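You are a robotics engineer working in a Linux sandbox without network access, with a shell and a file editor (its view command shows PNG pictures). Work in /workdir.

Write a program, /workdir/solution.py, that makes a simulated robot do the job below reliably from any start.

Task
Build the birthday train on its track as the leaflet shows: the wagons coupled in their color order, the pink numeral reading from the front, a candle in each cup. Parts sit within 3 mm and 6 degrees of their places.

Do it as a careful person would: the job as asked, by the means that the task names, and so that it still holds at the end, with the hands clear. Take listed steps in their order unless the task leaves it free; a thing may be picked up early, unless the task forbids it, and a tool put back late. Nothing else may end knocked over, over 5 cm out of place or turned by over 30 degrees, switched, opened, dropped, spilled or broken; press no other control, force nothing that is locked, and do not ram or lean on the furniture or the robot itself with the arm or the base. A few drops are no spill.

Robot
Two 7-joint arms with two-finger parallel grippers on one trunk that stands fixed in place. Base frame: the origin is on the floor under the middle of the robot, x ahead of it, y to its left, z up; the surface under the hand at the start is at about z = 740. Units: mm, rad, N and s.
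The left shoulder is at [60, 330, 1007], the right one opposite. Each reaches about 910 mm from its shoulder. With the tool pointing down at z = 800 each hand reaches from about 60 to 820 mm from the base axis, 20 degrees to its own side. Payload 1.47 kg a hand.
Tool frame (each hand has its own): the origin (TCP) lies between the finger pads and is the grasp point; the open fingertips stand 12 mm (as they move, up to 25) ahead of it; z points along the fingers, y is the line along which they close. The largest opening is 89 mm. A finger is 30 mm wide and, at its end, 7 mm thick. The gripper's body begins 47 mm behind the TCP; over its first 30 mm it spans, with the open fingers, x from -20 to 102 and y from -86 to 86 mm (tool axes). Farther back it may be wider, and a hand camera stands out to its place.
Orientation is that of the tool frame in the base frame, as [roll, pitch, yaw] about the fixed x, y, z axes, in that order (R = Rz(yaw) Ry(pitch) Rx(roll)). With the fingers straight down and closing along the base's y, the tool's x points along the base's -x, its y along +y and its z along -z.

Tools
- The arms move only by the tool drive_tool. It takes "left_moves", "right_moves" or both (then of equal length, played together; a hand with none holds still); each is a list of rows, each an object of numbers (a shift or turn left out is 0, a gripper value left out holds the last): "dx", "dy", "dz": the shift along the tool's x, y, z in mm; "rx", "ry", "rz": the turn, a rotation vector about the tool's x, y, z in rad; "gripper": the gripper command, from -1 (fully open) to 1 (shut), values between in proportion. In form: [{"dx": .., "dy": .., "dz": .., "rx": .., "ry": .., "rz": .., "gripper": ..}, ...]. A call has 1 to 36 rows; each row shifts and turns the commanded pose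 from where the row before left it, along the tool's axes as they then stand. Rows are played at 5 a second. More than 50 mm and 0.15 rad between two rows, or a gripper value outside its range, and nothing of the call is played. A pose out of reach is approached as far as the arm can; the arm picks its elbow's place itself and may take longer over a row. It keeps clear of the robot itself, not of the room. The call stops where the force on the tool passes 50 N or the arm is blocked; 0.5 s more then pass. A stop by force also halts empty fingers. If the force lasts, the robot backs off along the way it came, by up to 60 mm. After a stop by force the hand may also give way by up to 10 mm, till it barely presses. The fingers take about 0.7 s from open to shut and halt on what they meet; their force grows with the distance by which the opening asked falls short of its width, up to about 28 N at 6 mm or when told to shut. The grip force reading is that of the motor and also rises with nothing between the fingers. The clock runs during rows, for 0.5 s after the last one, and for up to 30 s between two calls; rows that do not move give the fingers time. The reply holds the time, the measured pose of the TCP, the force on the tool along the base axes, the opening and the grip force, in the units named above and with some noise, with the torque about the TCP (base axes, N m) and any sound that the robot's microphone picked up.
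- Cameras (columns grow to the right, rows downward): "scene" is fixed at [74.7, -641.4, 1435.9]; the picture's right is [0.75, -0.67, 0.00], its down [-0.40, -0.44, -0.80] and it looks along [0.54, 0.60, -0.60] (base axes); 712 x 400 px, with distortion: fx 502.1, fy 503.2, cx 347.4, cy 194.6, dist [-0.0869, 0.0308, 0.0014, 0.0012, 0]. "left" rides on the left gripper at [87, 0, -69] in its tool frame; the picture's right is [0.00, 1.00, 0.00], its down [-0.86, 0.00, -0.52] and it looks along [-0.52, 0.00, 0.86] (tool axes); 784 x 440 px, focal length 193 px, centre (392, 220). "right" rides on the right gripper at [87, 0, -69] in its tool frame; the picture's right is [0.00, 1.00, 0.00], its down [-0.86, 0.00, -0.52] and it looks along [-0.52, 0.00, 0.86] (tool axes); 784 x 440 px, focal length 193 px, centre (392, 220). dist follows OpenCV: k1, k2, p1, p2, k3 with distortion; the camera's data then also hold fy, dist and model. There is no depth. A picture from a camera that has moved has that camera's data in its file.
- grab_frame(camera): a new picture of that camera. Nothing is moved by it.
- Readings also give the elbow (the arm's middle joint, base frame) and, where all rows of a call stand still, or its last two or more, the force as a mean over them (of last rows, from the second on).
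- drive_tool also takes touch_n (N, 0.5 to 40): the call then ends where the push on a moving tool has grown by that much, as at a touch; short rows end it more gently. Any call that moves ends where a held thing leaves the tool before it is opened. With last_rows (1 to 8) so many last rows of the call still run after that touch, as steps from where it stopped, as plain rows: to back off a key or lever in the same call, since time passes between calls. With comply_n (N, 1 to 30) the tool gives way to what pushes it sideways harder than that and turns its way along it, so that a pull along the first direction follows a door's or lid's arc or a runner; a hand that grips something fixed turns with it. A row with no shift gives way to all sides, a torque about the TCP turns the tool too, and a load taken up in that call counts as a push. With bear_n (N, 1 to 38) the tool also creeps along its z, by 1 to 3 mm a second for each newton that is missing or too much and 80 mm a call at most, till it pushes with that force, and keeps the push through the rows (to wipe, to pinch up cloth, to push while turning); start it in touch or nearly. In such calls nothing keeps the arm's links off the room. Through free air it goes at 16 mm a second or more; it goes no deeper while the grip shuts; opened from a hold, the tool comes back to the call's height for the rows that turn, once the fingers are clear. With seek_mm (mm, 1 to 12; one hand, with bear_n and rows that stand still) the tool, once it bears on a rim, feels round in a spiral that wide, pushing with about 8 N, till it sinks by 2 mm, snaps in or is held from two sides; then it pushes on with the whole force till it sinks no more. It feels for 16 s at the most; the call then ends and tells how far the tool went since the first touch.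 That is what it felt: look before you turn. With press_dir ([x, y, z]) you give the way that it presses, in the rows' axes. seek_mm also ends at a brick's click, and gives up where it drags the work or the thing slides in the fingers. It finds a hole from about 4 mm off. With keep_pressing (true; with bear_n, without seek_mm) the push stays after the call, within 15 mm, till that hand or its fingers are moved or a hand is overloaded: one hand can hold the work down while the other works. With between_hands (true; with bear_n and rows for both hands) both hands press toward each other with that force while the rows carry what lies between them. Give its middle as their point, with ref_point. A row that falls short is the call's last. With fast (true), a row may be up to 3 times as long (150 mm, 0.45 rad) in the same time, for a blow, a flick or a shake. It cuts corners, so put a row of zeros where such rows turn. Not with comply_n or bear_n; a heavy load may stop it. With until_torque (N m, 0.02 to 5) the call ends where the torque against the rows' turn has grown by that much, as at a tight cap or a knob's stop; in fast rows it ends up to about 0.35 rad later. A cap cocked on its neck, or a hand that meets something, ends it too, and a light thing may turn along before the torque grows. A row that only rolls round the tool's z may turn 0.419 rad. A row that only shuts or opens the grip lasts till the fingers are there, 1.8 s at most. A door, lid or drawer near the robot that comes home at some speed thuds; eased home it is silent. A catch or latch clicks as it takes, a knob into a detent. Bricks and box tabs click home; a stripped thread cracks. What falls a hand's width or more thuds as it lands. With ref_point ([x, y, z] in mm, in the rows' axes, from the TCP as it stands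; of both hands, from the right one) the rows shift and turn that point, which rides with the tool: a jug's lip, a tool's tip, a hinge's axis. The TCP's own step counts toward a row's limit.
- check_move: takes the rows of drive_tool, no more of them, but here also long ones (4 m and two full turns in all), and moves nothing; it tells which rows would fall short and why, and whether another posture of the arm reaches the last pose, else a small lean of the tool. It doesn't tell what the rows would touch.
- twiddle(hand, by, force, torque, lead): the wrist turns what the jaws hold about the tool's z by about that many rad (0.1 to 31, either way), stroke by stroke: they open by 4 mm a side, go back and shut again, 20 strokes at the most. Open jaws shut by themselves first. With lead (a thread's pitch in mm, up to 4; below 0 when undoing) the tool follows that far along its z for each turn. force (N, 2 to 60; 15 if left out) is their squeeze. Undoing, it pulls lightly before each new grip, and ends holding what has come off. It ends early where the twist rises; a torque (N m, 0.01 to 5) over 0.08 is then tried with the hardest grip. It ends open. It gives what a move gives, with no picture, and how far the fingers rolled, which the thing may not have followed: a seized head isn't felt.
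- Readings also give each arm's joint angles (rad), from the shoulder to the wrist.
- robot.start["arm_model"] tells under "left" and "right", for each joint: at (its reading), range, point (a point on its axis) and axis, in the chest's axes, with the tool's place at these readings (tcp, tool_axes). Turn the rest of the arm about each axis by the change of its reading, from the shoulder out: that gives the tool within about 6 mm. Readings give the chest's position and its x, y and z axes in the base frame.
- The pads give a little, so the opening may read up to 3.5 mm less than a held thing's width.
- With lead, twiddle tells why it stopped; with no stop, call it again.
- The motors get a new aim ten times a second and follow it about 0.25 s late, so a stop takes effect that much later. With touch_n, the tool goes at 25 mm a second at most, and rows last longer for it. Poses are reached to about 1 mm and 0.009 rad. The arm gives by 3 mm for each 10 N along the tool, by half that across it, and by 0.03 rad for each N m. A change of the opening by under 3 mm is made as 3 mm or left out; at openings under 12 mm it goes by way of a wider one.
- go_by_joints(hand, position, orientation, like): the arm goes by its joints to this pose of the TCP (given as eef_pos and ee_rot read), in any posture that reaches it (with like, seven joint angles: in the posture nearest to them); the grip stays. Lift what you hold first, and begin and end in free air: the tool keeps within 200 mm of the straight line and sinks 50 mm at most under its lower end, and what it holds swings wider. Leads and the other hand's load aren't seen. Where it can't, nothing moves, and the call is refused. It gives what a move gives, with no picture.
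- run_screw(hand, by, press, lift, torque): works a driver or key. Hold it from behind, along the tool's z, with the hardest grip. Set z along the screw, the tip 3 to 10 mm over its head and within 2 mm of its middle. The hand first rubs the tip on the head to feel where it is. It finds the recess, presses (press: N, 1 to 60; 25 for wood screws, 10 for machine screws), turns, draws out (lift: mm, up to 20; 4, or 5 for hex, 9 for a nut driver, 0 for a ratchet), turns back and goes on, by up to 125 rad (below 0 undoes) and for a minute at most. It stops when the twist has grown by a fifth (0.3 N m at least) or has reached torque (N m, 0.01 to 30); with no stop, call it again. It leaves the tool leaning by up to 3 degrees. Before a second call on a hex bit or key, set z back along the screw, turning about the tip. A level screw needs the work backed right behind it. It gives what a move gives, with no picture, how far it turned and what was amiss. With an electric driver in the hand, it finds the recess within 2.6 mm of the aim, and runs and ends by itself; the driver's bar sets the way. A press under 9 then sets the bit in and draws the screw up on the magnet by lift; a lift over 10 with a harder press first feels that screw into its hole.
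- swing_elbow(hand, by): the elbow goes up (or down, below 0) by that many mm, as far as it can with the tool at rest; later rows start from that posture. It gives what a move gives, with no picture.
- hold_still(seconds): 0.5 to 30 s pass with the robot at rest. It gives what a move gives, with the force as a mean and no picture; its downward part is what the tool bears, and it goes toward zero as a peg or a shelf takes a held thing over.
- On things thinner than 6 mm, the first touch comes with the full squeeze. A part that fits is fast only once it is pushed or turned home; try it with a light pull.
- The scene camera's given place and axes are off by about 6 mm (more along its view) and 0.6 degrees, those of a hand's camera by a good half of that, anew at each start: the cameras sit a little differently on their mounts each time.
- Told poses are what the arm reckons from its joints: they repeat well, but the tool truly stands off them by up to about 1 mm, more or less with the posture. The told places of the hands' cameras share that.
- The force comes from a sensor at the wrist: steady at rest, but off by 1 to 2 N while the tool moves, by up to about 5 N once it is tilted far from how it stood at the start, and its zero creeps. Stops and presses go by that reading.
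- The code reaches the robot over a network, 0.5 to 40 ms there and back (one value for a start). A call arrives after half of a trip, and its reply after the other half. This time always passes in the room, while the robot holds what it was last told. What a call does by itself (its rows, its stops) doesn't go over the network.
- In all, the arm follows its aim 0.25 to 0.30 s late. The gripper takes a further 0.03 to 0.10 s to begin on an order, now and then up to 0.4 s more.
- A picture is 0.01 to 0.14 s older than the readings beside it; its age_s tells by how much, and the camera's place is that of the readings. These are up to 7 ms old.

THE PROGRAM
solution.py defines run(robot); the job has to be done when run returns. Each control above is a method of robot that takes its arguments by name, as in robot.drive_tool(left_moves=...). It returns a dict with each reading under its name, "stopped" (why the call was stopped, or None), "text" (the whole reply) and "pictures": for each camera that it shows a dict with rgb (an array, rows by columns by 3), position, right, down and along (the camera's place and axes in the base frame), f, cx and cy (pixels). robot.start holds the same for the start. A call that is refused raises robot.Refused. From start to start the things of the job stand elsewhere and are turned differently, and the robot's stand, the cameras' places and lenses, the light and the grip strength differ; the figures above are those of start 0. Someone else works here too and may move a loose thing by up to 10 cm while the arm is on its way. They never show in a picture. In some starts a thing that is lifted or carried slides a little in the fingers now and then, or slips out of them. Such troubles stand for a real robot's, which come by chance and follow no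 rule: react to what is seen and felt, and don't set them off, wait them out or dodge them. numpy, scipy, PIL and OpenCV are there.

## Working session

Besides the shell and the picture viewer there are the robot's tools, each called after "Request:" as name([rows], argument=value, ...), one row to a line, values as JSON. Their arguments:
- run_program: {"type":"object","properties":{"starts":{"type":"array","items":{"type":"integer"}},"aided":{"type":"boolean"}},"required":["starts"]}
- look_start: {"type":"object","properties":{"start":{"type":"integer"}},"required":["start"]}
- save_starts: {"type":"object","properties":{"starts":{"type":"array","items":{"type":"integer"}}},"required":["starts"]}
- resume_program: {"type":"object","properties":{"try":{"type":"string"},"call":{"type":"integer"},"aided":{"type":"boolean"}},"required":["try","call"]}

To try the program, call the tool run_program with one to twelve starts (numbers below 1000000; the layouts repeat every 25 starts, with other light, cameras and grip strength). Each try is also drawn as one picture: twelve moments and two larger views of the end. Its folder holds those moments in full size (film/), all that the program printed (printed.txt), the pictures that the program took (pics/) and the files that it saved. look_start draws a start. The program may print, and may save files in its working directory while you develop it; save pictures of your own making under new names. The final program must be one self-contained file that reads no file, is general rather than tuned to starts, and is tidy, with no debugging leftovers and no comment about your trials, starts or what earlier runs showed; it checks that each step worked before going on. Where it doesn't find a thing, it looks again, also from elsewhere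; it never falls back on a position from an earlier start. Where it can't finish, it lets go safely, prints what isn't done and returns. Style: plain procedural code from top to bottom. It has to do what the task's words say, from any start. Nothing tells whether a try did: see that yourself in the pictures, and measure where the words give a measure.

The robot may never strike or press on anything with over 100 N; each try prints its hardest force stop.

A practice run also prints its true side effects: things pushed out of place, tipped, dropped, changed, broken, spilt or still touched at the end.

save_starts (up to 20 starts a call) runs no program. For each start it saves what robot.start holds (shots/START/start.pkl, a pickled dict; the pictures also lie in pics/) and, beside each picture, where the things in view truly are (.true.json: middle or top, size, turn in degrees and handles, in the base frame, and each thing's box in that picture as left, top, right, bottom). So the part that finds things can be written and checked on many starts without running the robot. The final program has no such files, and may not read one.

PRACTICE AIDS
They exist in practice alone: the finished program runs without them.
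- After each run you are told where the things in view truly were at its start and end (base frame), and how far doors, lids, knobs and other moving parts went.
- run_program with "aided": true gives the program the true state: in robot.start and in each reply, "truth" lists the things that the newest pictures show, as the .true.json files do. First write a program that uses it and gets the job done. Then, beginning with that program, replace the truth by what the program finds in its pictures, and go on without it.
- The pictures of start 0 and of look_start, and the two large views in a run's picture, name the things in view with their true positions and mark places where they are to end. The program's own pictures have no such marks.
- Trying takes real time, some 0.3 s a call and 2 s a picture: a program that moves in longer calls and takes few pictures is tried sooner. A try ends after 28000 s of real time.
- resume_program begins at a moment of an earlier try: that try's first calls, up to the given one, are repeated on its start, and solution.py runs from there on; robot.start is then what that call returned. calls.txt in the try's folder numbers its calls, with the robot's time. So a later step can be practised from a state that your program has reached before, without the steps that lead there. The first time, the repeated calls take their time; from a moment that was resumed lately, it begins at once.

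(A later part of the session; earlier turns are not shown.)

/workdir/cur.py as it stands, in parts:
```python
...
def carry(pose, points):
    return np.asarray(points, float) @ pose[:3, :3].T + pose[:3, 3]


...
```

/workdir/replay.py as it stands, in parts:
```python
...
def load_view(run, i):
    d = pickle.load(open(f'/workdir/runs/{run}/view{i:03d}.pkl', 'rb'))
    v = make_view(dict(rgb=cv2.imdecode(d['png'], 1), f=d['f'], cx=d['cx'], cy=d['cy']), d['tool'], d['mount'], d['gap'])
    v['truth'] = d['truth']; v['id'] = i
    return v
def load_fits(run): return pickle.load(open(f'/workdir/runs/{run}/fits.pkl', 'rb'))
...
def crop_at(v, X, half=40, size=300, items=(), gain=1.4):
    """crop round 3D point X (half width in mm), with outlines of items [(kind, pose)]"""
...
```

Request:
run_program(starts=[56,80,75,76,77,87,89,90,92,95,98,99], aided=true)

```text
start 56: the program ran to its end; ended at 577 s after 351 calls; force stops 0; side effects: none; picture: runs/025_start56/film.png
truly, at the start (base frame, mm): train track middle [540.0, 2.0, 768.0], turned -91.0 degrees; engine boiler middle [512.0, 300.0, 767.0], turned -116.0 degrees; smoke stack middle [336.0, 222.0, 755.0], turned -44.0 degrees; engine cab middle [633.0, 21.0, 763.0], turned 43.0 degrees; purple wagon middle [655.0, 158.0, 755.0], turned -99.0 degrees; blue wagon middle [788.0, 347.0, 755.0], turned 47.0 degrees; orange wagon middle [741.0, 167.0, 755.0], turned -95.0 degrees; number four middle [376.0, -129.0, 772.0], turned 173.0 degrees; candle cup middle [662.0, -85.0, 750.0], turned -127.0 degrees; birthday candle middle [717.0, -203.0, 781.0], turned -86.0 degrees; candle cup middle [664.0, -228.0, 750.0], turned 54.0 degrees; birthday candle middle [721.0, -252.0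, 781.0], turned -86.0 degrees; candle cup middle [550.0, -322.0, 750.0], turned -111.0 degrees; birthday candle middle [724.0, -302.0, 781.0], turned -86.0 degrees; candle cup middle [561.0, -402.0, 750.0], turned -52.0 degrees; birthday candle middle [728.0, -352.0, 781.0], turned -86.0 degrees
truly, at the end (base frame, mm): train track middle [540.0, 2.0, 768.0], turned -91.0 degrees; engine boiler middle [543.0, 187.0, 801.0], turned -91.0 degrees; smoke stack middle [543.0, 200.0, 832.0], turned -122.0 degrees; engine cab middle [542.0, 134.0, 805.0], turned -1.0 degrees; purple wagon middle [541.0, 53.0, 767.0], turned -92.0 degrees; blue wagon middle [539.0, -48.0, 767.0], turned -91.0 degrees; orange wagon middle [537.0, -150.0, 767.0], turned -91.0 degrees; number four middle [541.0, 52.0, 806.0], turned -92.0 degrees; candle cup middle [539.0, -26.0, 784.0], turned 171.0 degrees; birthday candle middle [539.0, -26.0, 814.0], turned -151.0 degrees; candle cup middle [539.0, -71.0, 784.0], turned -51.0 degrees; birthday candle middle [539.0, -71.0, 814.0], turned 150.0 degrees; candle cup middle [537.0, -128.0, 784.0], turned -114.0 degrees; birthday candle middle [538.0, -128.0, 814.0], turned 148.0 degrees; candle cup middle [536.0, -172.0, 784.0], turned -143.0 degrees; birthday candle middle [536.0, -172.0, 814.0], turned 150.0 degrees
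The train is built.
clock 577 real 832

start 80: the program ran to its end; ended at 606 s after 353 calls; force stops 0; side effects: none; picture: runs/025_start80/film.png
truly, at the start (base frame, mm): train track middle [460.0, -76.0, 768.0], turned -178.0 degrees; engine boiler middle [725.0, 215.0, 767.0], turned 4.0 degrees; smoke stack middle [409.0, 56.0, 755.0], turned 88.0 degrees; engine cab middle [475.0, 206.0, 763.0], turned 10.0 degrees; purple wagon middle [652.0, 111.0, 755.0], turned -76.0 degrees; blue wagon middle [743.0, 318.0, 755.0], turned -146.0 degrees; orange wagon middle [745.0, 121.0, 755.0], turned -92.0 degrees; number four middle [433.0, -446.0, 772.0], turned -73.0 degrees; candle cup middle [505.0, -246.0, 750.0], turned -109.0 degrees; birthday candle middle [711.0, -165.0, 781.0], turned -86.0 degrees; candle cup middle [548.0, -323.0, 750.0], turned -59.0 degrees; birthday candle middle [714.0, -215.0, 781.0], turned -86.0 degrees; candle cup middle [608.0, -279.0, 750.0], turned -41.0 degrees; birthday candle middle [718.0, -265.0, 781.0], turned -86.0 degrees; candle cup middle [746.0, -406.0, 750.0], turned -115.0 degrees; birthday candle middle [721.0, -314.0, 781.0], turned -86.0 degrees
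truly, at the end (base frame, mm): train track middle [460.0, -76.0, 768.0], turned -178.0 degrees; engine boiler middle [646.0, -71.0, 801.0], turned -179.0 degrees; smoke stack middle [659.0, -70.0, 832.0], turned -120.0 degrees; engine cab middle [592.0, -72.0, 805.0], turned 1.0 degrees; purple wagon middle [511.0, -74.0, 767.0], turned -178.0 degrees; blue wagon middle [408.0, -77.0, 767.0], turned -179.0 degrees; orange wagon middle [306.0, -79.0, 767.0], turned -179.0 degrees; number four middle [511.0, -75.0, 806.0], turned -178.0 degrees; candle cup middle [430.0, -78.0, 784.0], turned 105.0 degrees; birthday candle middle [429.0, -78.0, 814.0], turned 166.0 degrees; candle cup middle [386.0, -78.0, 784.0], turned -177.0 degrees; birthday candle middle [386.0, -78.0, 814.0], turned -133.0 degrees; candle cup middle [327.0, -79.0, 784.0], turned -52.0 degrees; birthday candle middle [327.0, -78.0, 814.0], turned -150.0 degrees; candle cup middle [283.0, -80.0, 784.0], turned 112.0 degrees; birthday candle middle [284.0, -80.0, 814.0], turned -148.0 degrees
boiler: it is no longer there
The train is built.
clock 606 real 881

start 75: the program ran to its end; ended at 591 s after 348 calls; force stops 0; side effects: none; picture: runs/025_start75/film.png
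truly, at the start (base frame, mm): train track middle [528.0, 102.0, 768.0], turned -90.0 degrees; engine boiler middle [616.0, 468.0, 767.0], turned -146.0 degrees; smoke stack middle [481.0, 456.0, 755.0], turned -81.0 degrees; engine cab middle [387.0, 248.0, 763.0], turned -161.0 degrees; purple wagon middle [669.0, 193.0, 755.0], turned 96.0 degrees; blue wagon middle [751.0, 407.0, 755.0], turned -85.0 degrees; orange wagon middle [755.0, 257.0, 755.0], turned -88.0 degrees; number four middle [612.0, -371.0, 772.0], turned 24.0 degrees; candle cup middle [732.0, -25.0, 750.0], turned -101.0 degrees; birthday candle middle [753.0, -105.0, 781.0], turned -110.0 degrees; candle cup middle [671.0, -6.0, 750.0], turned -74.0 degrees; birthday candle middle [737.0, -152.0, 781.0], turned -110.0 degrees; candle cup middle [609.0, -205.0, 750.0], turned -95.0 degrees; birthday candle middle [720.0, -199.0, 781.0], turned -110.0 degrees; candle cup middle [547.0, -270.0, 750.0], turned -71.0 degrees; birthday candle middle [703.0, -247.0, 781.0], turned -110.0 degrees
truly, at the end (base frame, mm): train track middle [528.0, 102.0, 768.0], turned -90.0 degrees; engine boiler middle [528.0, 289.0, 801.0], turned -90.0 degrees; smoke stack middle [528.0, 302.0, 832.0], turned -112.0 degrees; engine cab middle [528.0, 235.0, 805.0], turned 0.0 degrees; purple wagon middle [528.0, 154.0, 767.0], turned -90.0 degrees; blue wagon middle [528.0, 51.0, 767.0], turned -90.0 degrees; orange wagon middle [529.0, -52.0, 767.0], turned -89.0 degrees; number four middle [528.0, 154.0, 806.0], turned -90.0 degrees; candle cup middle [528.0, 27.0, 784.0], turned -40.0 degrees; birthday candle middle [528.0, 73.0, 814.0], turned 151.0 degrees; candle cup middle [528.0, 72.0, 784.0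], turned -141.0 degrees; birthday candle middle [529.0, 27.0, 814.0], turned -75.0 degrees; candle cup middle [528.0, -30.0, 784.0], turned -79.0 degrees; birthday candle middle [528.0, -30.0, 814.0], turned 121.0 degrees; candle cup middle [530.0, -74.0, 784.0], turned 113.0 degrees; birthday candle middle [530.0, -74.0, 814.0], turned 106.0 degrees
cup 3: it was moved
The train is built.
clock 591 real 860

start 76: the program ran to its end; ended at 596 s after 346 calls; force stops 0; side effects: none; picture: runs/025_start76/film.png
truly, at the start (base frame, mm): train track middle [504.0, -24.0, 768.0], turned -95.0 degrees; engine boiler middle [637.0, 501.0, 767.0], turned 90.0 degrees; smoke stack middle [412.0, 180.0, 755.0], turned 172.0 degrees; engine cab middle [609.0, 383.0, 763.0], turned 104.0 degrees; purple wagon middle [628.0, 188.0, 755.0], turned 71.0 degrees; blue wagon middle [714.0, 330.0, 755.0], turned -96.0 degrees; orange wagon middle [747.0, 161.0, 755.0], turned -88.0 degrees; number four middle [541.0, -374.0, 772.0], turned 15.0 degrees; candle cup middle [636.0, -124.0, 750.0], turned 106.0 degrees; birthday candle middle [751.0, -74.0, 781.0], turned -101.0 degrees; candle cup middle [591.0, -239.0, 750.0], turned 86.0 degrees; birthday candle middle [742.0, -123.0, 781.0], turned -101.0 degrees; candle cup middle [641.0, -254.0, 750.0], turned 113.0 degrees; birthday candle middle [732.0, -172.0, 781.0], turned -101.0 degrees; candle cup middle [706.0, -287.0, 750.0], turned -53.0 degrees; birthday candle middle [723.0, -221.0, 781.0], turned -101.0 degrees
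truly, at the end (base frame, mm): train track middle [504.0, -24.0, 768.0], turned -95.0 degrees; engine boiler middle [521.0, 161.0, 801.0], turned -95.0 degrees; smoke stack middle [522.0, 174.0, 832.0], turned 152.0 degrees; engine cab middle [516.0, 108.0, 805.0], turned -5.0 degrees; purple wagon middle [508.0, 26.0, 767.0], turned -95.0 degrees; blue wagon middle [499.0, -76.0, 767.0], turned -95.0 degrees; orange wagon middle [492.0, -177.0, 767.0], turned -94.0 degrees; number four middle [508.0, 25.0, 806.0], turned -95.0 degrees; candle cup middle [501.0, -55.0, 784.0], turned 125.0 degrees; birthday candle middle [490.0, -200.0, 814.0], turned -34.0 degrees; candle cup middle [497.0, -99.0, 784.0], turned -72.0 degrees; birthday candle middle [501.0, -56.0, 814.0], turned 11.0 degrees; candle cup middle [493.0, -156.0, 784.0], turned 63.0 degrees; birthday candle middle [498.0, -99.0, 814.0], turned 11.0 degrees; candle cup middle [490.0, -200.0, 784.0], turned -105.0 degrees; birthday candle middle [493.0, -157.0, 814.0], turned 176.0 degrees
The train is built.
clock 596 real 861

start 77: the program ran to its end; ended at 547 s after 337 calls; force stops 0; side effects: none; picture: runs/025_start77/film.png
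truly, at the start (base frame, mm): train track middle [485.0, 108.0, 768.0], turned -92.0 degrees; engine boiler middle [584.0, 419.0, 767.0], turned -93.0 degrees; smoke stack middle [642.0, 533.0, 755.0], turned 38.0 degrees; engine cab middle [359.0, 302.0, 763.0], turned 159.0 degrees; purple wagon middle [640.0, 290.0, 755.0], turned -87.0 degrees; blue wagon middle [711.0, 446.0, 755.0], turned -86.0 degrees; orange wagon middle [731.0, 248.0, 755.0], turned -88.0 degrees; number four middle [643.0, 190.0, 772.0], turned -108.0 degrees; candle cup middle [615.0, -18.0, 750.0], turned -124.0 degrees; birthday candle middle [682.0, -78.0, 781.0], turned -89.0 degrees; candle cup middle [571.0, -153.0, 750.0], turned -151.0 degrees; birthday candle middle [683.0, -128.0, 781.0], turned -89.0 degrees; candle cup middle [564.0, -239.0, 750.0], turned 87.0 degrees; birthday candle middle [684.0, -178.0, 781.0], turned -89.0 degrees; candle cup middle [600.0, -309.0, 750.0], turned -75.0 degrees; birthday candle middle [685.0, -228.0, 781.0], turned -89.0 degrees
truly, at the end (base frame, mm): train track middle [485.0, 108.0, 768.0], turned -92.0 degrees; engine boiler middle [492.0, 294.0, 801.0], turned -92.0 degrees; smoke stack middle [493.0, 307.0, 832.0], turned 21.0 degrees; engine cab middle [490.0, 240.0, 805.0], turned 88.0 degrees; purple wagon middle [487.0, 158.0, 767.0], turned -92.0 degrees; blue wagon middle [483.0, 56.0, 767.0], turned -92.0 degrees; orange wagon middle [479.0, -45.0, 767.0], turned -92.0 degrees; number four middle [487.0, 158.0, 806.0], turned -92.0 degrees; candle cup middle [484.0, 78.0, 784.0], turned -81.0 degrees; birthday candle middle [484.0, 78.0, 814.0], turned 179.0 degrees; candle cup middle [482.0, 33.0, 784.0], turned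 -10.0 degrees; birthday candle middle [482.0, 34.0, 814.0], turned -122.0 degrees; candle cup middle [479.0, -23.0, 784.0], turned -99.0 degrees; birthday candle middle [479.0, -23.0, 814.0], turned -136.0 degrees; candle cup middle [477.0, -67.0, 784.0], turned -138.0 degrees; birthday candle middle [477.0, -67.0, 814.0], turned 162.0 degrees
The train is built.
clock 547 real 806

start 87: the program ran to its end; ended at 896 s after 494 calls; force stops 0; side effects: none; picture: runs/025_start87/film.png
truly, at the start (base frame, mm): train track middle [585.0, 50.0, 768.0], turned -90.0 degrees; engine boiler middle [393.0, 305.0, 767.0], turned -137.0 degrees; smoke stack middle [664.0, 459.0, 755.0], turned 157.0 degrees; engine cab middle [465.0, 107.0, 763.0], turned 72.0 degrees; purple wagon middle [692.0, 206.0, 755.0], turned -66.0 degrees; blue wagon middle [777.0, 393.0, 755.0], turned -67.0 degrees; orange wagon middle [800.0, 183.0, 755.0], turned -100.0 degrees; number four middle [765.0, -82.0, 772.0], turned -176.0 degrees; candle cup middle [710.0, -41.0, 750.0], turned -76.0 degrees; birthday candle middle [755.0, -194.0, 781.0], turned -97.0 degrees; candle cup middle [705.0, -113.0, 750.0], turned -112.0 degrees; birthday candle middle [749.0, -244.0, 781.0], turned -97.0 degrees; candle cup middle [565.0, -296.0, 750.0], turned -69.0 degrees; birthday candle middle [743.0, -293.0, 781.0], turned -97.0 degrees; candle cup middle [661.0, -307.0, 750.0], turned -57.0 degrees; birthday candle middle [737.0, -343.0, 781.0], turned -97.0 degrees
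truly, at the end (base frame, mm): train track middle [585.0, 50.0, 768.0], turned -90.0 degrees; engine boiler middle [585.0, 236.0, 801.0], turned -90.0 degrees; smoke stack middle [585.0, 248.0, 832.0], turned 21.0 degrees; engine cab middle [585.0, 182.0, 805.0], turned 90.0 degrees; purple wagon middle [586.0, 102.0, 767.0], turned -90.0 degrees; blue wagon middle [586.0, -1.0, 767.0], turned -90.0 degrees; orange wagon middle [585.0, -102.0, 767.0], turned -90.0 degrees; number four middle [586.0, 101.0, 806.0], turned -90.0 degrees; candle cup middle [586.0, -24.0, 784.0], turned -157.0 degrees; birthday candle middle [586.0, 19.0, 814.0], turned 15.0 degrees; candle cup middle [586.0, 19.0, 784.0], turned 113.0 degrees; birthday candle middle [586.0, -25.0, 814.0], turned 46.0 degrees; candle cup middle [586.0, -81.0, 784.0], turned -84.0 degrees; birthday candle middle [586.0, -81.0, 814.0], turned 135.0 degrees; candle cup middle [586.0, -125.0, 784.0], turned -23.0 degrees; birthday candle middle [585.0, -124.0, 814.0], turned 60.0 degrees
boiler: it may not sit right
cab: it is no longer there
cup 1: it slipped out of the fingers
boiler: it may have left its place
Giving up: the boiler part is nowhere to be seen
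Not done: boiler, smoke stack, the last check
clock 896 real 1207

start 89: the program ran to its end; ended at 599 s after 356 calls; force stops 0; side effects: none; picture: runs/025_start89/film.png
truly, at the start (base frame, mm): train track middle [516.0, 77.0, 768.0], turned -90.0 degrees; engine boiler middle [403.0, 262.0, 767.0], turned -44.0 degrees; smoke stack middle [729.0, 292.0, 755.0], turned 140.0 degrees; engine cab middle [517.0, 413.0, 763.0], turned -87.0 degrees; purple wagon middle [658.0, 220.0, 755.0], turned -83.0 degrees; blue wagon middle [671.0, 415.0, 755.0], turned 137.0 degrees; orange wagon middle [744.0, 196.0, 755.0], turned -87.0 degrees; number four middle [654.0, -47.0, 772.0], turned 84.0 degrees; candle cup middle [685.0, 48.0, 750.0], turned -76.0 degrees; birthday candle middle [678.0, -115.0, 781.0], turned -84.0 degrees; candle cup middle [607.0, -3.0, 750.0], turned -126.0 degrees; birthday candle middle [683.0, -164.0, 781.0], turned -84.0 degrees; candle cup middle [604.0, -131.0, 750.0], turned -76.0 degrees; birthday candle middle [688.0, -214.0, 781.0], turned -84.0 degrees; candle cup middle [568.0, -277.0, 750.0], turned -76.0 degrees; birthday candle middle [693.0, -264.0, 781.0], turned -84.0 degrees
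truly, at the end (base frame, mm): train track middle [516.0, 77.0, 768.0], turned -90.0 degrees; engine boiler middle [515.0, 263.0, 801.0], turned -90.0 degrees; smoke stack middle [515.0, 276.0, 832.0], turned 95.0 degrees; engine cab middle [515.0, 209.0, 805.0], turned 90.0 degrees; purple wagon middle [515.0, 128.0, 767.0], turned -90.0 degrees; blue wagon middle [515.0, 25.0, 767.0], turned -90.0 degrees; orange wagon middle [516.0, -78.0, 767.0], turned -90.0 degrees; number four middle [516.0, 127.0, 806.0], turned -90.0 degrees; candle cup middle [516.0, -57.0, 784.0], turned -157.0 degrees; birthday candle middle [515.0, 47.0, 814.0], turned -59.0 degrees; candle cup middle [516.0, 46.0, 784.0], turned -67.0 degrees; birthday candle middle [515.0, 3.0, 814.0], turned -150.0 degrees; candle cup middle [515.0, 3.0, 784.0], turned 134.0 degrees; birthday candle middle [515.0, -56.0, 814.0], turned -165.0 degrees; candle cup middle [516.0, -100.0, 784.0], turned -155.0 degrees; birthday candle middle [516.0, -100.0, 814.0], turned -165.0 degrees
blue wagon: it is no longer there
The train is built.
clock 599 real 886

start 90: the program ran to its end; ended at 573 s after 341 calls; force stops 0; side effects: none; picture: runs/025_start90/film.png
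truly, at the start (base frame, mm): train track middle [502.0, -91.0, 768.0], turned -103.0 degrees; engine boiler middle [545.0, 236.0, 767.0], turned 20.0 degrees; smoke stack middle [529.0, 343.0, 755.0], turned 4.0 degrees; engine cab middle [358.0, 199.0, 763.0], turned -28.0 degrees; purple wagon middle [654.0, 105.0, 755.0], turned -85.0 degrees; blue wagon middle [714.0, 397.0, 755.0], turned -68.0 degrees; orange wagon middle [740.0, 116.0, 755.0], turned -90.0 degrees; number four middle [639.0, -30.0, 772.0], turned -140.0 degrees; candle cup middle [625.0, -193.0, 750.0], turned -66.0 degrees; birthday candle middle [700.0, -231.0, 781.0], turned -76.0 degrees; candle cup middle [627.0, -282.0, 750.0], turned -91.0 degrees; birthday candle middle [713.0, -280.0, 781.0], turned -76.0 degrees; candle cup middle [600.0, -362.0, 750.0], turned -108.0 degrees; birthday candle middle [725.0, -328.0, 781.0], turned -76.0 degrees; candle cup middle [593.0, -443.0, 750.0], turned -28.0 degrees; birthday candle middle [738.0, -377.0, 781.0], turned -76.0 degrees
truly, at the end (base frame, mm): train track middle [502.0, -91.0, 768.0], turned -103.0 degrees; engine boiler middle [543.0, 91.0, 801.0], turned -102.0 degrees; smoke stack middle [546.0, 104.0, 832.0], turned -88.0 degrees; engine cab middle [531.0, 38.0, 805.0], turned 167.0 degrees; purple wagon middle [513.0, -41.0, 767.0], turned -103.0 degrees; blue wagon middle [491.0, -140.0, 767.0], turned -103.0 degrees; orange wagon middle [468.0, -240.0, 767.0], turned -103.0 degrees; number four middle [513.0, -42.0, 806.0], turned -103.0 degrees; candle cup middle [496.0, -119.0, 784.0], turned 159.0 degrees; birthday candle middle [496.0, -118.0, 814.0], turned 135.0 degrees; candle cup middle [486.0, -162.0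, 784.0], turned -135.0 degrees; birthday candle middle [486.0, -162.0, 814.0], turned -88.0 degrees; candle cup middle [473.0, -219.0, 784.0], turned 120.0 degrees; birthday candle middle [473.0, -218.0, 814.0], turned 62.0 degrees; candle cup middle [464.0, -262.0, 784.0], turned -52.0 degrees; birthday candle middle [464.0, -261.0, 814.0], turned -133.0 degrees
The train is built.
clock 573 real 857

start 92: the program ran to its end; ended at 676 s after 386 calls; force stops 0; side effects: none; picture: runs/025_start92/film.png
truly, at the start (base frame, mm): train track middle [492.0, -13.0, 768.0], turned -81.0 degrees; engine boiler middle [444.0, 292.0, 767.0], turned 89.0 degrees; smoke stack middle [596.0, 302.0, 755.0], turned 29.0 degrees; engine cab middle [585.0, 472.0, 763.0], turned 177.0 degrees; purple wagon middle [686.0, 71.0, 755.0], turned -122.0 degrees; blue wagon middle [712.0, 392.0, 755.0], turned 20.0 degrees; orange wagon middle [752.0, 239.0, 755.0], turned -95.0 degrees; number four middle [362.0, -248.0, 772.0], turned -34.0 degrees; candle cup middle [672.0, -142.0, 750.0], turned -103.0 degrees; birthday candle middle [752.0, -234.0, 781.0], turned -112.0 degrees; candle cup middle [565.0, -292.0, 750.0], turned -130.0 degrees; birthday candle middle [733.0, -280.0, 781.0], turned -112.0 degrees; candle cup middle [618.0, -186.0, 750.0], turned -96.0 degrees; birthday candle middle [714.0, -326.0, 781.0], turned -112.0 degrees; candle cup middle [603.0, -421.0, 750.0], turned -127.0 degrees; birthday candle middle [695.0, -372.0, 781.0], turned -112.0 degrees
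truly, at the end (base frame, mm): train track middle [492.0, -13.0, 768.0], turned -81.0 degrees; engine boiler middle [465.0, 170.0, 801.0], turned -81.0 degrees; smoke stack middle [463.0, 183.0, 832.0], turned -8.0 degrees; engine cab middle [473.0, 117.0, 805.0], turned -171.0 degrees; purple wagon middle [485.0, 36.0, 767.0], turned -81.0 degrees; blue wagon middle [500.0, -64.0, 767.0], turned -81.0 degrees; orange wagon middle [515.0, -165.0, 767.0], turned -81.0 degrees; number four middle [486.0, 36.0, 806.0], turned -82.0 degrees; candle cup middle [503.0, -86.0, 784.0], turned -95.0 degrees; birthday candle middle [496.0, -42.0, 814.0], turned -81.0 degrees; candle cup middle [513.0, -143.0, 784.0], turned 30.0 degrees; birthday candle middle [503.0, -86.0, 814.0], turned 98.0 degrees; candle cup middle [496.0, -43.0, 784.0], turned 78.0 degrees; birthday candle middle [512.0, -143.0, 814.0], turned 99.0 degrees; candle cup middle [519.0, -187.0, 784.0], turned 77.0 degrees; birthday candle middle [519.0, -186.0, 814.0], turned -81.0 degrees
blue wagon: it was moved
orange wagon: it slipped out of the fingers
orange wagon: it slipped out of the fingers
The train is built.
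clock 676 real 937

start 95: the program ran to its end; ended at 541 s after 331 calls; force stops 0; side effects: none; picture: runs/025_start95/film.png
truly, at the start (base frame, mm): train track middle [535.0, 100.0, 768.0], turned -90.0 degrees; engine boiler middle [473.0, 445.0, 767.0], turned -178.0 degrees; smoke stack middle [687.0, 591.0, 755.0], turned -104.0 degrees; engine cab middle [367.0, 171.0, 763.0], turned 1.0 degrees; purple wagon middle [655.0, 330.0, 755.0], turned -108.0 degrees; blue wagon middle [771.0, 421.0, 755.0], turned -77.0 degrees; orange wagon middle [745.0, 258.0, 755.0], turned -87.0 degrees; number four middle [647.0, 58.0, 772.0], turned -37.0 degrees; candle cup middle [637.0, -82.0, 750.0], turned 69.0 degrees; birthday candle middle [712.0, -2.0, 781.0], turned -91.0 degrees; candle cup middle [493.0, -195.0, 750.0], turned -102.0 degrees; birthday candle middle [712.0, -52.0, 781.0], turned -91.0 degrees; candle cup middle [539.0, -216.0, 750.0], turned -125.0 degrees; birthday candle middle [711.0, -102.0, 781.0], turned -91.0 degrees; candle cup middle [694.0, -271.0, 750.0], turned -179.0 degrees; birthday candle middle [710.0, -152.0, 781.0], turned -91.0 degrees
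truly, at the end (base frame, mm): train track middle [535.0, 100.0, 768.0], turned -90.0 degrees; engine boiler middle [535.0, 286.0, 801.0], turned -90.0 degrees; smoke stack middle [535.0, 299.0, 832.0], turned -136.0 degrees; engine cab middle [535.0, 232.0, 805.0], turned 0.0 degrees; purple wagon middle [535.0, 151.0, 767.0], turned -90.0 degrees; blue wagon middle [536.0, 48.0, 767.0], turned -90.0 degrees; orange wagon middle [535.0, -54.0, 767.0], turned -89.0 degrees; number four middle [536.0, 150.0, 806.0], turned -90.0 degrees; candle cup middle [536.0, 69.0, 784.0], turned -80.0 degrees; birthday candle middle [536.0, 68.0, 814.0], turned -15.0 degrees; candle cup middle [536.0, 25.0, 784.0], turned 180.0 degrees; birthday candle middle [536.0, 24.0, 814.0], turned 28.0 degrees; candle cup middle [535.0, -33.0, 784.0], turned -154.0 degrees; birthday candle middle [535.0, -34.0, 814.0], turned 16.0 degrees; candle cup middle [535.0, -76.0, 784.0], turned -163.0 degrees; birthday candle middle [536.0, -76.0, 814.0], turned -163.0 degrees
The train is built.
clock 541 real 810

start 98: the program ran to its end; ended at 594 s after 357 calls; force stops 0; side effects: none; picture: runs/025_start98/film.png
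truly, at the start (base frame, mm): train track middle [531.0, -16.0, 768.0], turned -93.0 degrees; engine boiler middle [792.0, 305.0, 767.0], turned -122.0 degrees; smoke stack middle [343.0, 178.0, 755.0], turned -162.0 degrees; engine cab middle [617.0, 324.0, 763.0], turned -124.0 degrees; purple wagon middle [655.0, 200.0, 755.0], turned -84.0 degrees; blue wagon middle [619.0, 456.0, 755.0], turned 139.0 degrees; orange wagon middle [754.0, 157.0, 755.0], turned -101.0 degrees; number four middle [676.0, -369.0, 772.0], turned -116.0 degrees; candle cup middle [609.0, -154.0, 750.0], turned -96.0 degrees; birthday candle middle [682.0, -142.0, 781.0], turned -88.0 degrees; candle cup middle [622.0, -222.0, 750.0], turned -108.0 degrees; birthday candle middle [683.0, -192.0, 781.0], turned -88.0 degrees; candle cup middle [525.0, -335.0, 750.0], turned -102.0 degrees; birthday candle middle [685.0, -242.0, 781.0], turned -88.0 degrees; candle cup middle [599.0, -282.0, 750.0], turned 154.0 degrees; birthday candle middle [687.0, -292.0, 781.0], turned -88.0 degrees
truly, at the end (base frame, mm): train track middle [531.0, -16.0, 768.0], turned -93.0 degrees; engine boiler middle [540.0, 170.0, 801.0], turned -93.0 degrees; smoke stack middle [540.0, 182.0, 832.0], turned -134.0 degrees; engine cab middle [537.0, 117.0, 805.0], turned 178.0 degrees; purple wagon middle [533.0, 35.0, 767.0], turned -93.0 degrees; blue wagon middle [529.0, -67.0, 767.0], turned -93.0 degrees; orange wagon middle [523.0, -170.0, 767.0], turned -92.0 degrees; number four middle [533.0, 35.0, 806.0], turned -93.0 degrees; candle cup middle [530.0, -46.0, 784.0], turned -100.0 degrees; birthday candle middle [529.0, -46.0, 814.0], turned 177.0 degrees; candle cup middle [528.0, -90.0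, 784.0], turned -170.0 degrees; birthday candle middle [528.0, -90.0, 814.0], turned 56.0 degrees; candle cup middle [522.0, -192.0, 784.0], turned 119.0 degrees; birthday candle middle [523.0, -148.0, 814.0], turned -122.0 degrees; candle cup middle [524.0, -148.0, 784.0], turned 138.0 degrees; birthday candle middle [522.0, -192.0, 814.0], turned -137.0 degrees
cab: it is no longer there
The train is built.
clock 594 real 879

start 99: the program ran to its end; ended at 559 s after 337 calls; force stops 0; side effects: none; picture: runs/025_start99/film.png
truly, at the start (base frame, mm): train track middle [586.0, 40.0, 768.0], turned -92.0 degrees; engine boiler middle [582.0, 474.0, 767.0], turned 84.0 degrees; smoke stack middle [531.0, 317.0, 755.0], turned -14.0 degrees; engine cab middle [447.0, 334.0, 763.0], turned -141.0 degrees; purple wagon middle [751.0, 243.0, 755.0], turned -81.0 degrees; blue wagon middle [721.0, 396.0, 755.0], turned -79.0 degrees; orange wagon middle [757.0, 95.0, 755.0], turned -123.0 degrees; number four middle [786.0, -89.0, 772.0], turned -71.0 degrees; candle cup middle [679.0, -96.0, 750.0], turned 39.0 degrees; birthday candle middle [770.0, -184.0, 781.0], turned -102.0 degrees; candle cup middle [684.0, -210.0, 750.0], turned -103.0 degrees; birthday candle middle [759.0, -233.0, 781.0], turned -102.0 degrees; candle cup middle [555.0, -224.0, 750.0], turned -114.0 degrees; birthday candle middle [749.0, -282.0, 781.0], turned -102.0 degrees; candle cup middle [564.0, -373.0, 750.0], turned -112.0 degrees; birthday candle middle [739.0, -331.0, 781.0], turned -102.0 degrees
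truly, at the end (base frame, mm): train track middle [586.0, 40.0, 768.0], turned -91.0 degrees; engine boiler middle [591.0, 226.0, 801.0], turned -92.0 degrees; smoke stack middle [591.0, 240.0, 832.0], turned -90.0 degrees; engine cab middle [590.0, 172.0, 805.0], turned 89.0 degrees; purple wagon middle [587.0, 91.0, 767.0], turned -92.0 degrees; blue wagon middle [585.0, -10.0, 767.0], turned -91.0 degrees; orange wagon middle [582.0, -113.0, 767.0], turned -93.0 degrees; number four middle [588.0, 91.0, 806.0], turned -92.0 degrees; candle cup middle [585.0, 11.0, 784.0], turned -82.0 degrees; birthday candle middle [585.0, 11.0, 814.0], turned -16.0 degrees; candle cup middle [583.0, -92.0, 784.0], turned 111.0 degrees; birthday candle middle [584.0, -33.0, 814.0], turned 15.0 degrees; candle cup middle [584.0, -33.0, 784.0], turned -159.0 degrees; birthday candle middle [584.0, -92.0, 814.0], turned 12.0 degrees; candle cup middle [581.0, -135.0, 784.0], turned 168.0 degrees; birthday candle middle [580.0, -135.0, 814.0], turned 177.0 degrees
The train is built.
clock 559 real 804
```

```bash
cd /workdir && grep -n "calibrate\|boiler\|SETBACK\|sits_right False" runs/025_start87/trace.txt | cut -c1-210 | head -90
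```

```text
13:   21.1   calibrate q1.00 (90.8 0.7 -75.6 | y90.2 p0.3 r-30.9) [0.4s]
29:   40.5   calibrate q0.99 (86.1 1.4 -70.4 | y90.1 p0.3 r-30.6) [0.4s]
52:   40.5     search5 boiler v[0, 1, 2, 3, 4, 5, 6, 7] [1.6s]
70:   40.5 work_on ========== boiler
71:   40.5   plan_transfer boiler left final=True w32 take(392.0 302.7 781.3 | y44.4 p-0.0 r-180.0) give(586.0 234.1 814.6 | y90.1 p0.0 r180.0) [0.2s]
78:   66.0     fit10 boiler v[8] q0.81 (391.0 304.0 739.8 | y-136.9 p0.0 r-0.0) moved(-1.0 1.2 -0.3) 1.2deg TRUE err(-0.1 0.7 -0.7) yaw -137.0
79:   66.0     fit11 boiler v[8] q0.80 (390.9 303.9 739.7 | y-137.0 p0.0 r-0.0) moved(-0.1 -0.1 -0.1) 0.1deg TRUE err(-0.2 0.6 -0.8) yaw -137.0
80:   66.0     fit12 boiler v[8] q0.71 (390.7 303.8 740.0 | y43.1 p-0.0 r0.0) moved(-0.3 -0.2 0.2) 0.1deg TRUE err(-4.1 -2.9 -0.5) yaw -137.0
86:   69.6     fit13 boiler v[9] q0.65 (390.6 303.1 739.7 | y-137.0 p0.0 r-0.0) moved(-0.4 -0.8 -0.2) 0.1deg TRUE err(-0.6 -0.2 -0.8) yaw -137.0
87:   69.6     fit14 boiler v[8, 9] q0.74 (390.8 303.4 739.6 | y-136.9 p0.0 r-0.0) moved(0.2 0.3 -0.0) 0.1deg TRUE err(-0.4 0.1 -0.9) yaw -137.0
94:   75.6     fit16 boiler v[10] q0.67 (587.0 234.0 796.8 | y-90.1 p0.5 r0.2) moved(-0.1 0.2 0.1) 0.4deg TRUE err(-0.1 0.3 -0.7) yaw -90.0
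95:   75.6     fit17 boiler v[10] q0.68 (586.9 234.2 796.8 | y-90.1 p0.6 r0.1) moved(-0.1 0.4 4.1) 0.6deg TRUE err(-0.1 0.4 -0.6) yaw -90.0
96:   75.6     fit18 boiler v[10] q0.68 (586.9 234.3 796.9 | y-90.1 p0.7 r0.1) moved(-0.1 0.5 0.2) 0.6deg TRUE err(-0.1 0.5 -0.6) yaw -90.0
101:   76.8     fit20 boiler v[11] q0.71 (584.7 234.1 787.3 | y-90.4 p0.1 r-0.1) moved(0.0 0.2 0.0) 0.2deg TRUE err(-0.3 0.6 -0.2) yaw -90.0
102:   76.8     fit21 boiler v[11] q0.70 (584.7 234.3 787.4 | y-90.4 p0.2 r-0.1) moved(0.0 0.4 4.1) 0.3deg TRUE err(-0.2 0.7 -0.1) yaw -90.0
103:   76.8     fit22 boiler v[11] q0.72 (584.7 234.5 787.6 | y-90.4 p0.2 r-0.1) moved(0.0 0.6 0.3) 0.3deg TRUE err(-0.2 0.9 0.2) yaw -90.0
150:   99.0     fit24 boiler v[12] q0.72 (584.4 233.4 787.4 | y-89.6 p-0.2 r0.2) moved(0.2 -0.0 0.2) 0.4deg TRUE err(-0.7 0.0 -0.1) yaw -90.0
151:   99.0     fit25 boiler v[12] q0.73 (584.4 233.5 787.5 | y-89.6 p-0.3 r0.2) moved(0.2 0.0 4.3) 0.4deg TRUE err(-0.7 0.1 0.0) yaw -90.0
152:   99.0     fit26 boiler v[12] q0.73 (584.4 233.7 787.7 | y-89.5 p-0.3 r0.2) moved(0.2 0.2 0.4) 0.5deg TRUE err(-0.7 0.3 0.1) yaw -90.0
171:  108.9     fit28 boiler v[13] q0.51 (584.7 234.1 773.8 | y-89.5 p-0.0 r0.7) moved(0.1 0.6 1.4) 0.8deg TRUE err(0.4 0.6 -0.7) yaw -90.0
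172:  108.9   sits_right False [1.6 0.8] [0.1s]
173:  108.9 !!!!! SETBACK it may not sit right
176:  110.7 work_on ========== boiler
193:  125.0     fit33 boiler v[14, 15, 16] q0.55 (584.9 232.9 772.2 | y-89.4 p-1.5 r0.0) moved(0.5 -0.5 -0.1) 1.5deg TRUE err(0.9 0.1 -2.4) yaw -90.0
194:  125.0     search34 boiler v[14, 15, 16] [2.1s]
195:  125.0     search35 boiler v[14, 15, 16] [10.2s]
206:  142.1 !!!!! SETBACK it is no longer there
224:  158.3     fit40 boiler v[18, 19, 20] q0.68 (585.0 235.3 772.5 | y-90.0 p-0.0 r-0.0) moved(-0.2 1.9 0.2) 0.2deg TRUE err(1.0 1.8 -2.0) yaw -90.0
296:  206.2     fit60 boiler v[28] q0.52 (585.1 234.2 772.8 | y-90.5 p-0.0 r-0.0) moved(0.6 -1.2 -0.1) 0.3deg TRUE err(0.2 0.7 -1.7) yaw -90.0
304:  207.3     fit65 boiler v[29] q0.48 (584.7 234.0 772.9 | y-90.2 p-0.0 r-0.0) moved(-0.2 -0.2 0.0) 0.2deg TRUE err(-0.3 0.5 -1.6) yaw -90.0
319:  213.9     fit70 boiler v[30] q0.54 (585.0 233.2 772.9 | y-90.3 p-0.0 r-0.0) moved(0.4 -0.8 -0.1) 0.1deg TRUE err(0.0 -0.3 -1.6) yaw -90.0
617:  373.9 !!!!! SETBACK it slipped out of the fingers
1185:  712.2     fit359 boiler v[106, 107, 108] q0.55 (585.4 233.1 772.6 | y-89.8 p-1.1 r0.8) moved(0.8 -0.8 0.0) 1.3deg TRUE err(-0.0 0.1 -2.0) yaw -90.0
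1186:  712.2   sits_right False [0.6 1.3] [0.2s]
1254:  739.7 work_on ========== boiler
1281:  770.0     fit411 boiler v[112, 113, 114] q0.44 (585.1 233.6 772.4 | y-89.9 p0.8 r0.8) moved(0.9 0.2 -0.3) 1.1deg TRUE err(-0.3 -0.2 -2.0) yaw -90.0
1282:  770.0     search412 boiler v[112, 113, 114] [1.2s]
1283:  770.0     search413 boiler v[112, 113, 114] [8.9s]
1317:  821.9     search416 boiler v[115, 116, 117, 118, 119, 120, 121, 122] [1.4s]
1357:  883.2     search419 boiler v[123, 124, 125, 126, 127, 128, 129, 130, 131, 132] [2.2s]
```

```bash
cd /workdir && OMP_NUM_THREADS=1 python3 endstat.py 025; grep -c true_up runs/025_*/trace.txt | tr '\n' ' '; for r in runs/025_*; do echo $r $(grep " stray" $r/trace.txt | awk '{print $3}' | tr '\n' ' ') $(grep -A10 "true_up" $r/trace.txt | grep -c "lower True"); done
```

```text
025_start56 yaw -91.0/-91 15 worst candle cup 3 [-2.  -0.8]
025_start75 yaw -89.7/-90 15 worst number four 0 [-2.   0.2]
025_start76 yaw -94.9/-95 15 worst birthday candle 0 [ 2.1 -0.3]
025_start77 yaw -92.1/-92 15 worst candle cup 3 [-0.8 -1.5]
025_start80 yaw -178.4/-178 15 worst birthday candle 2 [ 1.  -1.7]
025_start87 yaw -89.9/-90 15 worst birthday candle 3 [-2.  -0.2]
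025_start89 yaw -89.7/-90 15 worst orange wagon 0 [ 2.2 -0.7]
025_start90 yaw -102.7/-103 15 worst birthday candle 0 [-2.3  0.1]
025_start92 yaw -81.3/-81 15 worst purple wagon 0 [1.7 0.5]
025_start95 yaw -90.0/-90 15 worst birthday candle 0 [2. 1.]
025_start98 yaw -92.7/-93 15 worst birthday candle 2 [ 0.2 -1.9]
025_start99 yaw -91.5/-91 15 worst birthday candle 3 [-0.9 -1.5]
birthday candle 0 12 mean [-0.07 -0.  ] sd [1.37 0.67] max 2.3
birthday candle 1 12 mean [0.17 0.15] sd [0.94 0.6 ] max 2.2
birthday candle 2 12 mean [-0.03 -0.35] sd [1.19 1.01] max 2.0
birthday candle 3 12 mean [-0.55 -0.21] sd [0.96 0.94] max 2.1
blue wagon 0 12 mean [0.46 0.02] sd [0.8  0.59] max 1.7
candle cup 0 12 mean [0.01 0.17] sd [0.96 0.57] max 2.0
candle cup 1 12 mean [ 0.09 -0.01] sd [0.83 0.6 ] max 1.4
candle cup 2 12 mean [-0.02 -0.17] sd [1.02 0.68] max 2.1
candle cup 3 12 mean [-0.22 -0.12] sd [0.86 0.85] max 2.1
engine boiler 0 12 mean [0.01 0.29] sd [0.53 0.42] max 1.3
engine cab 0 12 mean [-0.21  0.14] sd [0.46 0.42] max 1.2
number four 0 12 mean [-0.4  0.4] sd [0.78 0.53] max 2.0
orange wagon 0 12 mean [ 0.65 -0.24] sd [0.85 0.57] max 2.3
purple wagon 0 12 mean [ 0.28 -0.05] sd [0.7  0.48] max 1.8
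smoke stack 0 12 mean [0.35 0.19] sd [0.73 0.52] max 1.4
runs/025_start56/trace.txt:1 runs/025_start75/trace.txt:1 runs/025_start76/trace.txt:1 runs/025_start77/trace.txt:1 runs/025_start80/trace.txt:1 runs/025_start87/trace.txt:0 runs/025_start89/trace.txt:1 runs/025_start90/trace.txt:1 runs/025_start92/trace.txt:1 runs/025_start95/trace.txt:1 runs/025_start98/trace.txt:1 runs/025_start99/trace.txt:1 runs/025_start56 2.3 1.6 -1.6 -1.3 0
runs/025_start75 -0.8 -1.5 0.1 -0.2 0
runs/025_start76 -0.6 -0.1 -0.4 0.1 0
runs/025_start77 1.1 -0.2 0.9 -0.2 0
runs/025_start80 -1.2 -0.3 0.3 0.2 0
runs/025_start87 0
runs/025_start89 -1.7 -1.8 -0.0 0.4 0
runs/025_start90 -0.3 -1.9 -0.4 -0.2 0
runs/025_start92 1.8 -0.1 1.0 -0.2 0
runs/025_start95 -1.4 -0.6 -1.2 -0.2 0
runs/025_start98 -0.7 -2.4 0.4 -0.0 0
runs/025_start99 0.5 -1.7 0.6 0.5 0
```

```bash
cd /workdir && sed -n 91,172p runs/025_start87/trace.txt | grep -v "height_left\|make_view\|grab_frame" | cut -c1-150 | head -60; cat > /tmp/b.py <<'EOF'
import sys; sys.path.insert(0,'/workdir')
from replay import *
run='025_start87'; F=load_fits(run); ims=[]
for n in (16,28,359,411):
    f=F[n]
    for i in f['views']:
        v=load_view(run,i); ims.append(crop_at(v,carry(f['result'][0],(0,0,23)),50,320,[('boiler',f['result'][0])],gain=1.3))
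cv2.imwrite('/workdir/view/b87.png',np.vstack([np.hstack(ims[:4]),np.hstack(ims[4:8])]))
EOF
OMP_NUM_THREADS=1 python3 /tmp/b.py
```

```text
   75.6     fit15 track v[10] q0.84 (584.8 214.2 739.7 | y-89.9 p0.0 r0.0) moved(-1.2 -0.4 -0.3) 0.0deg TRUE err(0.0 -0.8 -28.3) yaw -90.0
   75.6     fit16 boiler v[10] q0.67 (587.0 234.0 796.8 | y-90.1 p0.5 r0.2) moved(-0.1 0.2 0.1) 0.4deg TRUE err(-0.1 0.3 -0.7) yaw -90.0
   75.6     fit17 boiler v[10] q0.68 (586.9 234.2 796.8 | y-90.1 p0.6 r0.1) moved(-0.1 0.4 4.1) 0.6deg TRUE err(-0.1 0.4 -0.6) yaw -90.0
   75.6     fit18 boiler v[10] q0.68 (586.9 234.3 796.9 | y-90.1 p0.7 r0.1) moved(-0.1 0.5 0.2) 0.6deg TRUE err(-0.1 0.5 -0.6) yaw -90.0
   76.8    #33 left 2 rows  -> [584.8 235.  828. ] gap 32.0 F [-0.2 -0.4 -0.4] 
   76.8     fit19 track v[11] q0.79 (584.6 214.0 739.7 | y-89.9 p0.0 r0.0) moved(-0.2 -0.2 -0.3) 0.0deg TRUE err(-0.0 -1.0 -28.3) yaw -90.0
   76.8     fit20 boiler v[11] q0.71 (584.7 234.1 787.3 | y-90.4 p0.1 r-0.1) moved(0.0 0.2 0.0) 0.2deg TRUE err(-0.3 0.6 -0.2) yaw -90.0
   76.8     fit21 boiler v[11] q0.70 (584.7 234.3 787.4 | y-90.4 p0.2 r-0.1) moved(0.0 0.4 4.1) 0.3deg TRUE err(-0.2 0.7 -0.1) yaw -90.0
   76.8     fit22 boiler v[11] q0.72 (584.7 234.5 787.6 | y-90.4 p0.2 r-0.1) moved(0.0 0.6 0.3) 0.3deg TRUE err(-0.2 0.9 0.2) yaw -90.0
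   78.1    #35 left 2 rows  -> [584.4 233.8 824.8] gap 32.0 F [ 0.1 -0.2 -0.5] 
   79.6    #36 left 10 rows {'touch_n': 3} -> [584.9 233.9 822.2] gap 32.0 F [-0.3  0.   0.1] stopped in row 5 (left hand): the force on the tool chan
   79.6   lower True (15, 1.5, 3) [0.0s]
   80.6    #37 left 2 rows  -> [584.4 235.  825.1] gap 32.0 F [ 0.1  0.1 -0.8] 
   81.6    #38 left 2 rows  -> [584.4 234.9 825. ] gap 32.0 F [ 0.1 -0.1 -0.6] 
   83.2    #39 left 10 rows {'touch_n': 3} -> [584.8 234.8 822.2] gap 32.0 F [0.1 0.  0.2] stopped in row 5 (left hand): the force on the tool changed
   83.2   lower True (15, 1.5, 3) [0.0s]
   84.2    #40 left 2 rows  -> [584.8 234.7 825.1] gap 32.0 F [-0.4 -0.2 -0.5] 
   85.2    #41 left 2 rows  -> [584.8 234.7 825.1] gap 32.0 F [-0.2 -0.3 -0.5] 
   86.7    #42 left 10 rows {'touch_n': 3} -> [585.3 234.5 822. ] gap 31.7 F [-0.2 -0.2  0.1] stopped in row 5 (left hand): the force on the tool chan
   86.7   lower True (15, 1.5, 3) [0.0s]
   87.7    #43 left 2 rows  -> [585.1 234.6 825.3] gap 31.7 F [-0.3  0.1 -0.6] 
   88.7    #44 left 2 rows  -> [584.3 234.1 825.1] gap 31.7 F [ 0.  -0.2 -0.7] 
   90.1    #45 left 10 rows {'touch_n': 3} -> [584.4 234.3 822.4] gap 31.7 F [ 0.  -0.3  0.1] stopped in row 4 (left hand): the force on the tool chan
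   90.1   lower True (15, 1.5, 3) [0.0s]
   91.1    #46 left 2 rows  -> [584.2 234.4 825.1] gap 31.7 F [ 0.   0.  -0.8] 
   92.1    #47 left 2 rows  -> [584.2 234.4 825. ] gap 31.7 F [ 0.2 -0.1 -0.7] 
   93.5    #48 left 10 rows {'touch_n': 3} -> [584.5 234.5 821.9] gap 31.7 F [ 0.2 -0.1  0. ] stopped in row 4 (left hand): the force on the tool chan
   93.5   lower True (15, 1.5, 3) [0.0s]
   94.5    #49 left 2 rows  -> [584.4 234.3 824.9] gap 31.7 F [-0.1 -0.1 -0.7] 
   95.5    #50 left 2 rows  -> [584.4 234.3 824.9] gap 31.7 F [-0.1  0.  -0.7] 
   97.0    #51 left 10 rows {'touch_n': 3} -> [584.6 234.3 822. ] gap 31.7 F [ 0.1 -0.2  0. ] stopped in row 5 (left hand): the force on the tool chan
   97.0   lower True (15, 1.5, 3) [0.0s]
   98.0    #52 left 2 rows  -> [584.4 234.5 825. ] gap 31.7 F [ 0.  -0.2 -0.7] 
   99.0    #53 left 2 rows  -> [584.3 234.4 827.9] gap 31.7 F [ 0.   0.1 -0.8] 
   99.0     fit23 track v[12] q0.87 (584.5 214.2 739.7 | y-89.8 p0.0 r0.0) moved(-0.1 0.2 -0.3) 0.1deg TRUE err(0.1 -0.8 -28.3) yaw -90.0
   99.0     fit24 boiler v[12] q0.72 (584.4 233.4 787.4 | y-89.6 p-0.2 r0.2) moved(0.2 -0.0 0.2) 0.4deg TRUE err(-0.7 0.0 -0.1) yaw -90.0
   99.0     fit25 boiler v[12] q0.73 (584.4 233.5 787.5 | y-89.6 p-0.3 r0.2) moved(0.2 0.0 4.3) 0.4deg TRUE err(-0.7 0.1 0.0) yaw -90.0
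   99.0     fit26 boiler v[12] q0.73 (584.4 233.7 787.7 | y-89.5 p-0.3 r0.2) moved(0.2 0.2 0.4) 0.5deg TRUE err(-0.7 0.3 0.1) yaw -90.0
  100.3    #55 left 2 rows  -> [584.4 234.4 825.5] gap 31.7 F [ 0.1 -0.1 -0.5] 
  101.8    #56 left 10 rows {'touch_n': 3} -> [584.6 234.3 822. ] gap 31.7 F [0.1 0.  0. ] stopped in row 5 (left hand): the force on the tool changed
  101.8   lower True (15, 1.5, 3) [0.0s]
  102.8    #57 left 2 rows  -> [584.3 234.5 824.9] gap 31.7 F [ 0.1 -0.2 -0.8] 
  103.8    #58 left 2 rows  -> [583.9 235.5 824.8] gap 31.7 F [ 0.1 -0.2 -0.7] 
  106.3    #59 left 10 rows {'touch_n': 3} -> [584.3 235.5 814.9] gap 31.7 F [-0.1 -0.2  0. ] stopped in row 10 (left hand): the force on the tool cha
  106.3   lower True (15, 1.5, 3) [0.0s]
  106.3 let_go 
  107.3    #60 left 1 rows 0.07657657657657657 -> [584.2 235.5 814.9] gap 41.6 F [ 0.  -0.2  0. ] 
  108.9    #61 left 5 rows  -> [583.9 235.9 859.7] gap 41.6 F [ 0.1  0.1 -0.4] 
  108.9     fit27 track v[13] q0.76 (584.6 213.9 738.7 | y-89.9 p0.0 r0.0) moved(0.1 -0.3 -1.3) 0.1deg TRUE err(-0.0 -1.1 -29.3) yaw -90.0
  108.9     fit28 boiler v[13] q0.51 (584.7 234.1 773.8 | y-89.5 p-0.0 r0.7) moved(0.1 0.6 1.4) 0.8deg TRUE err(0.4 0.6 -0.7) yaw -90.0
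  108.9   sits_right False [1.6 0.8] [0.1s]
```

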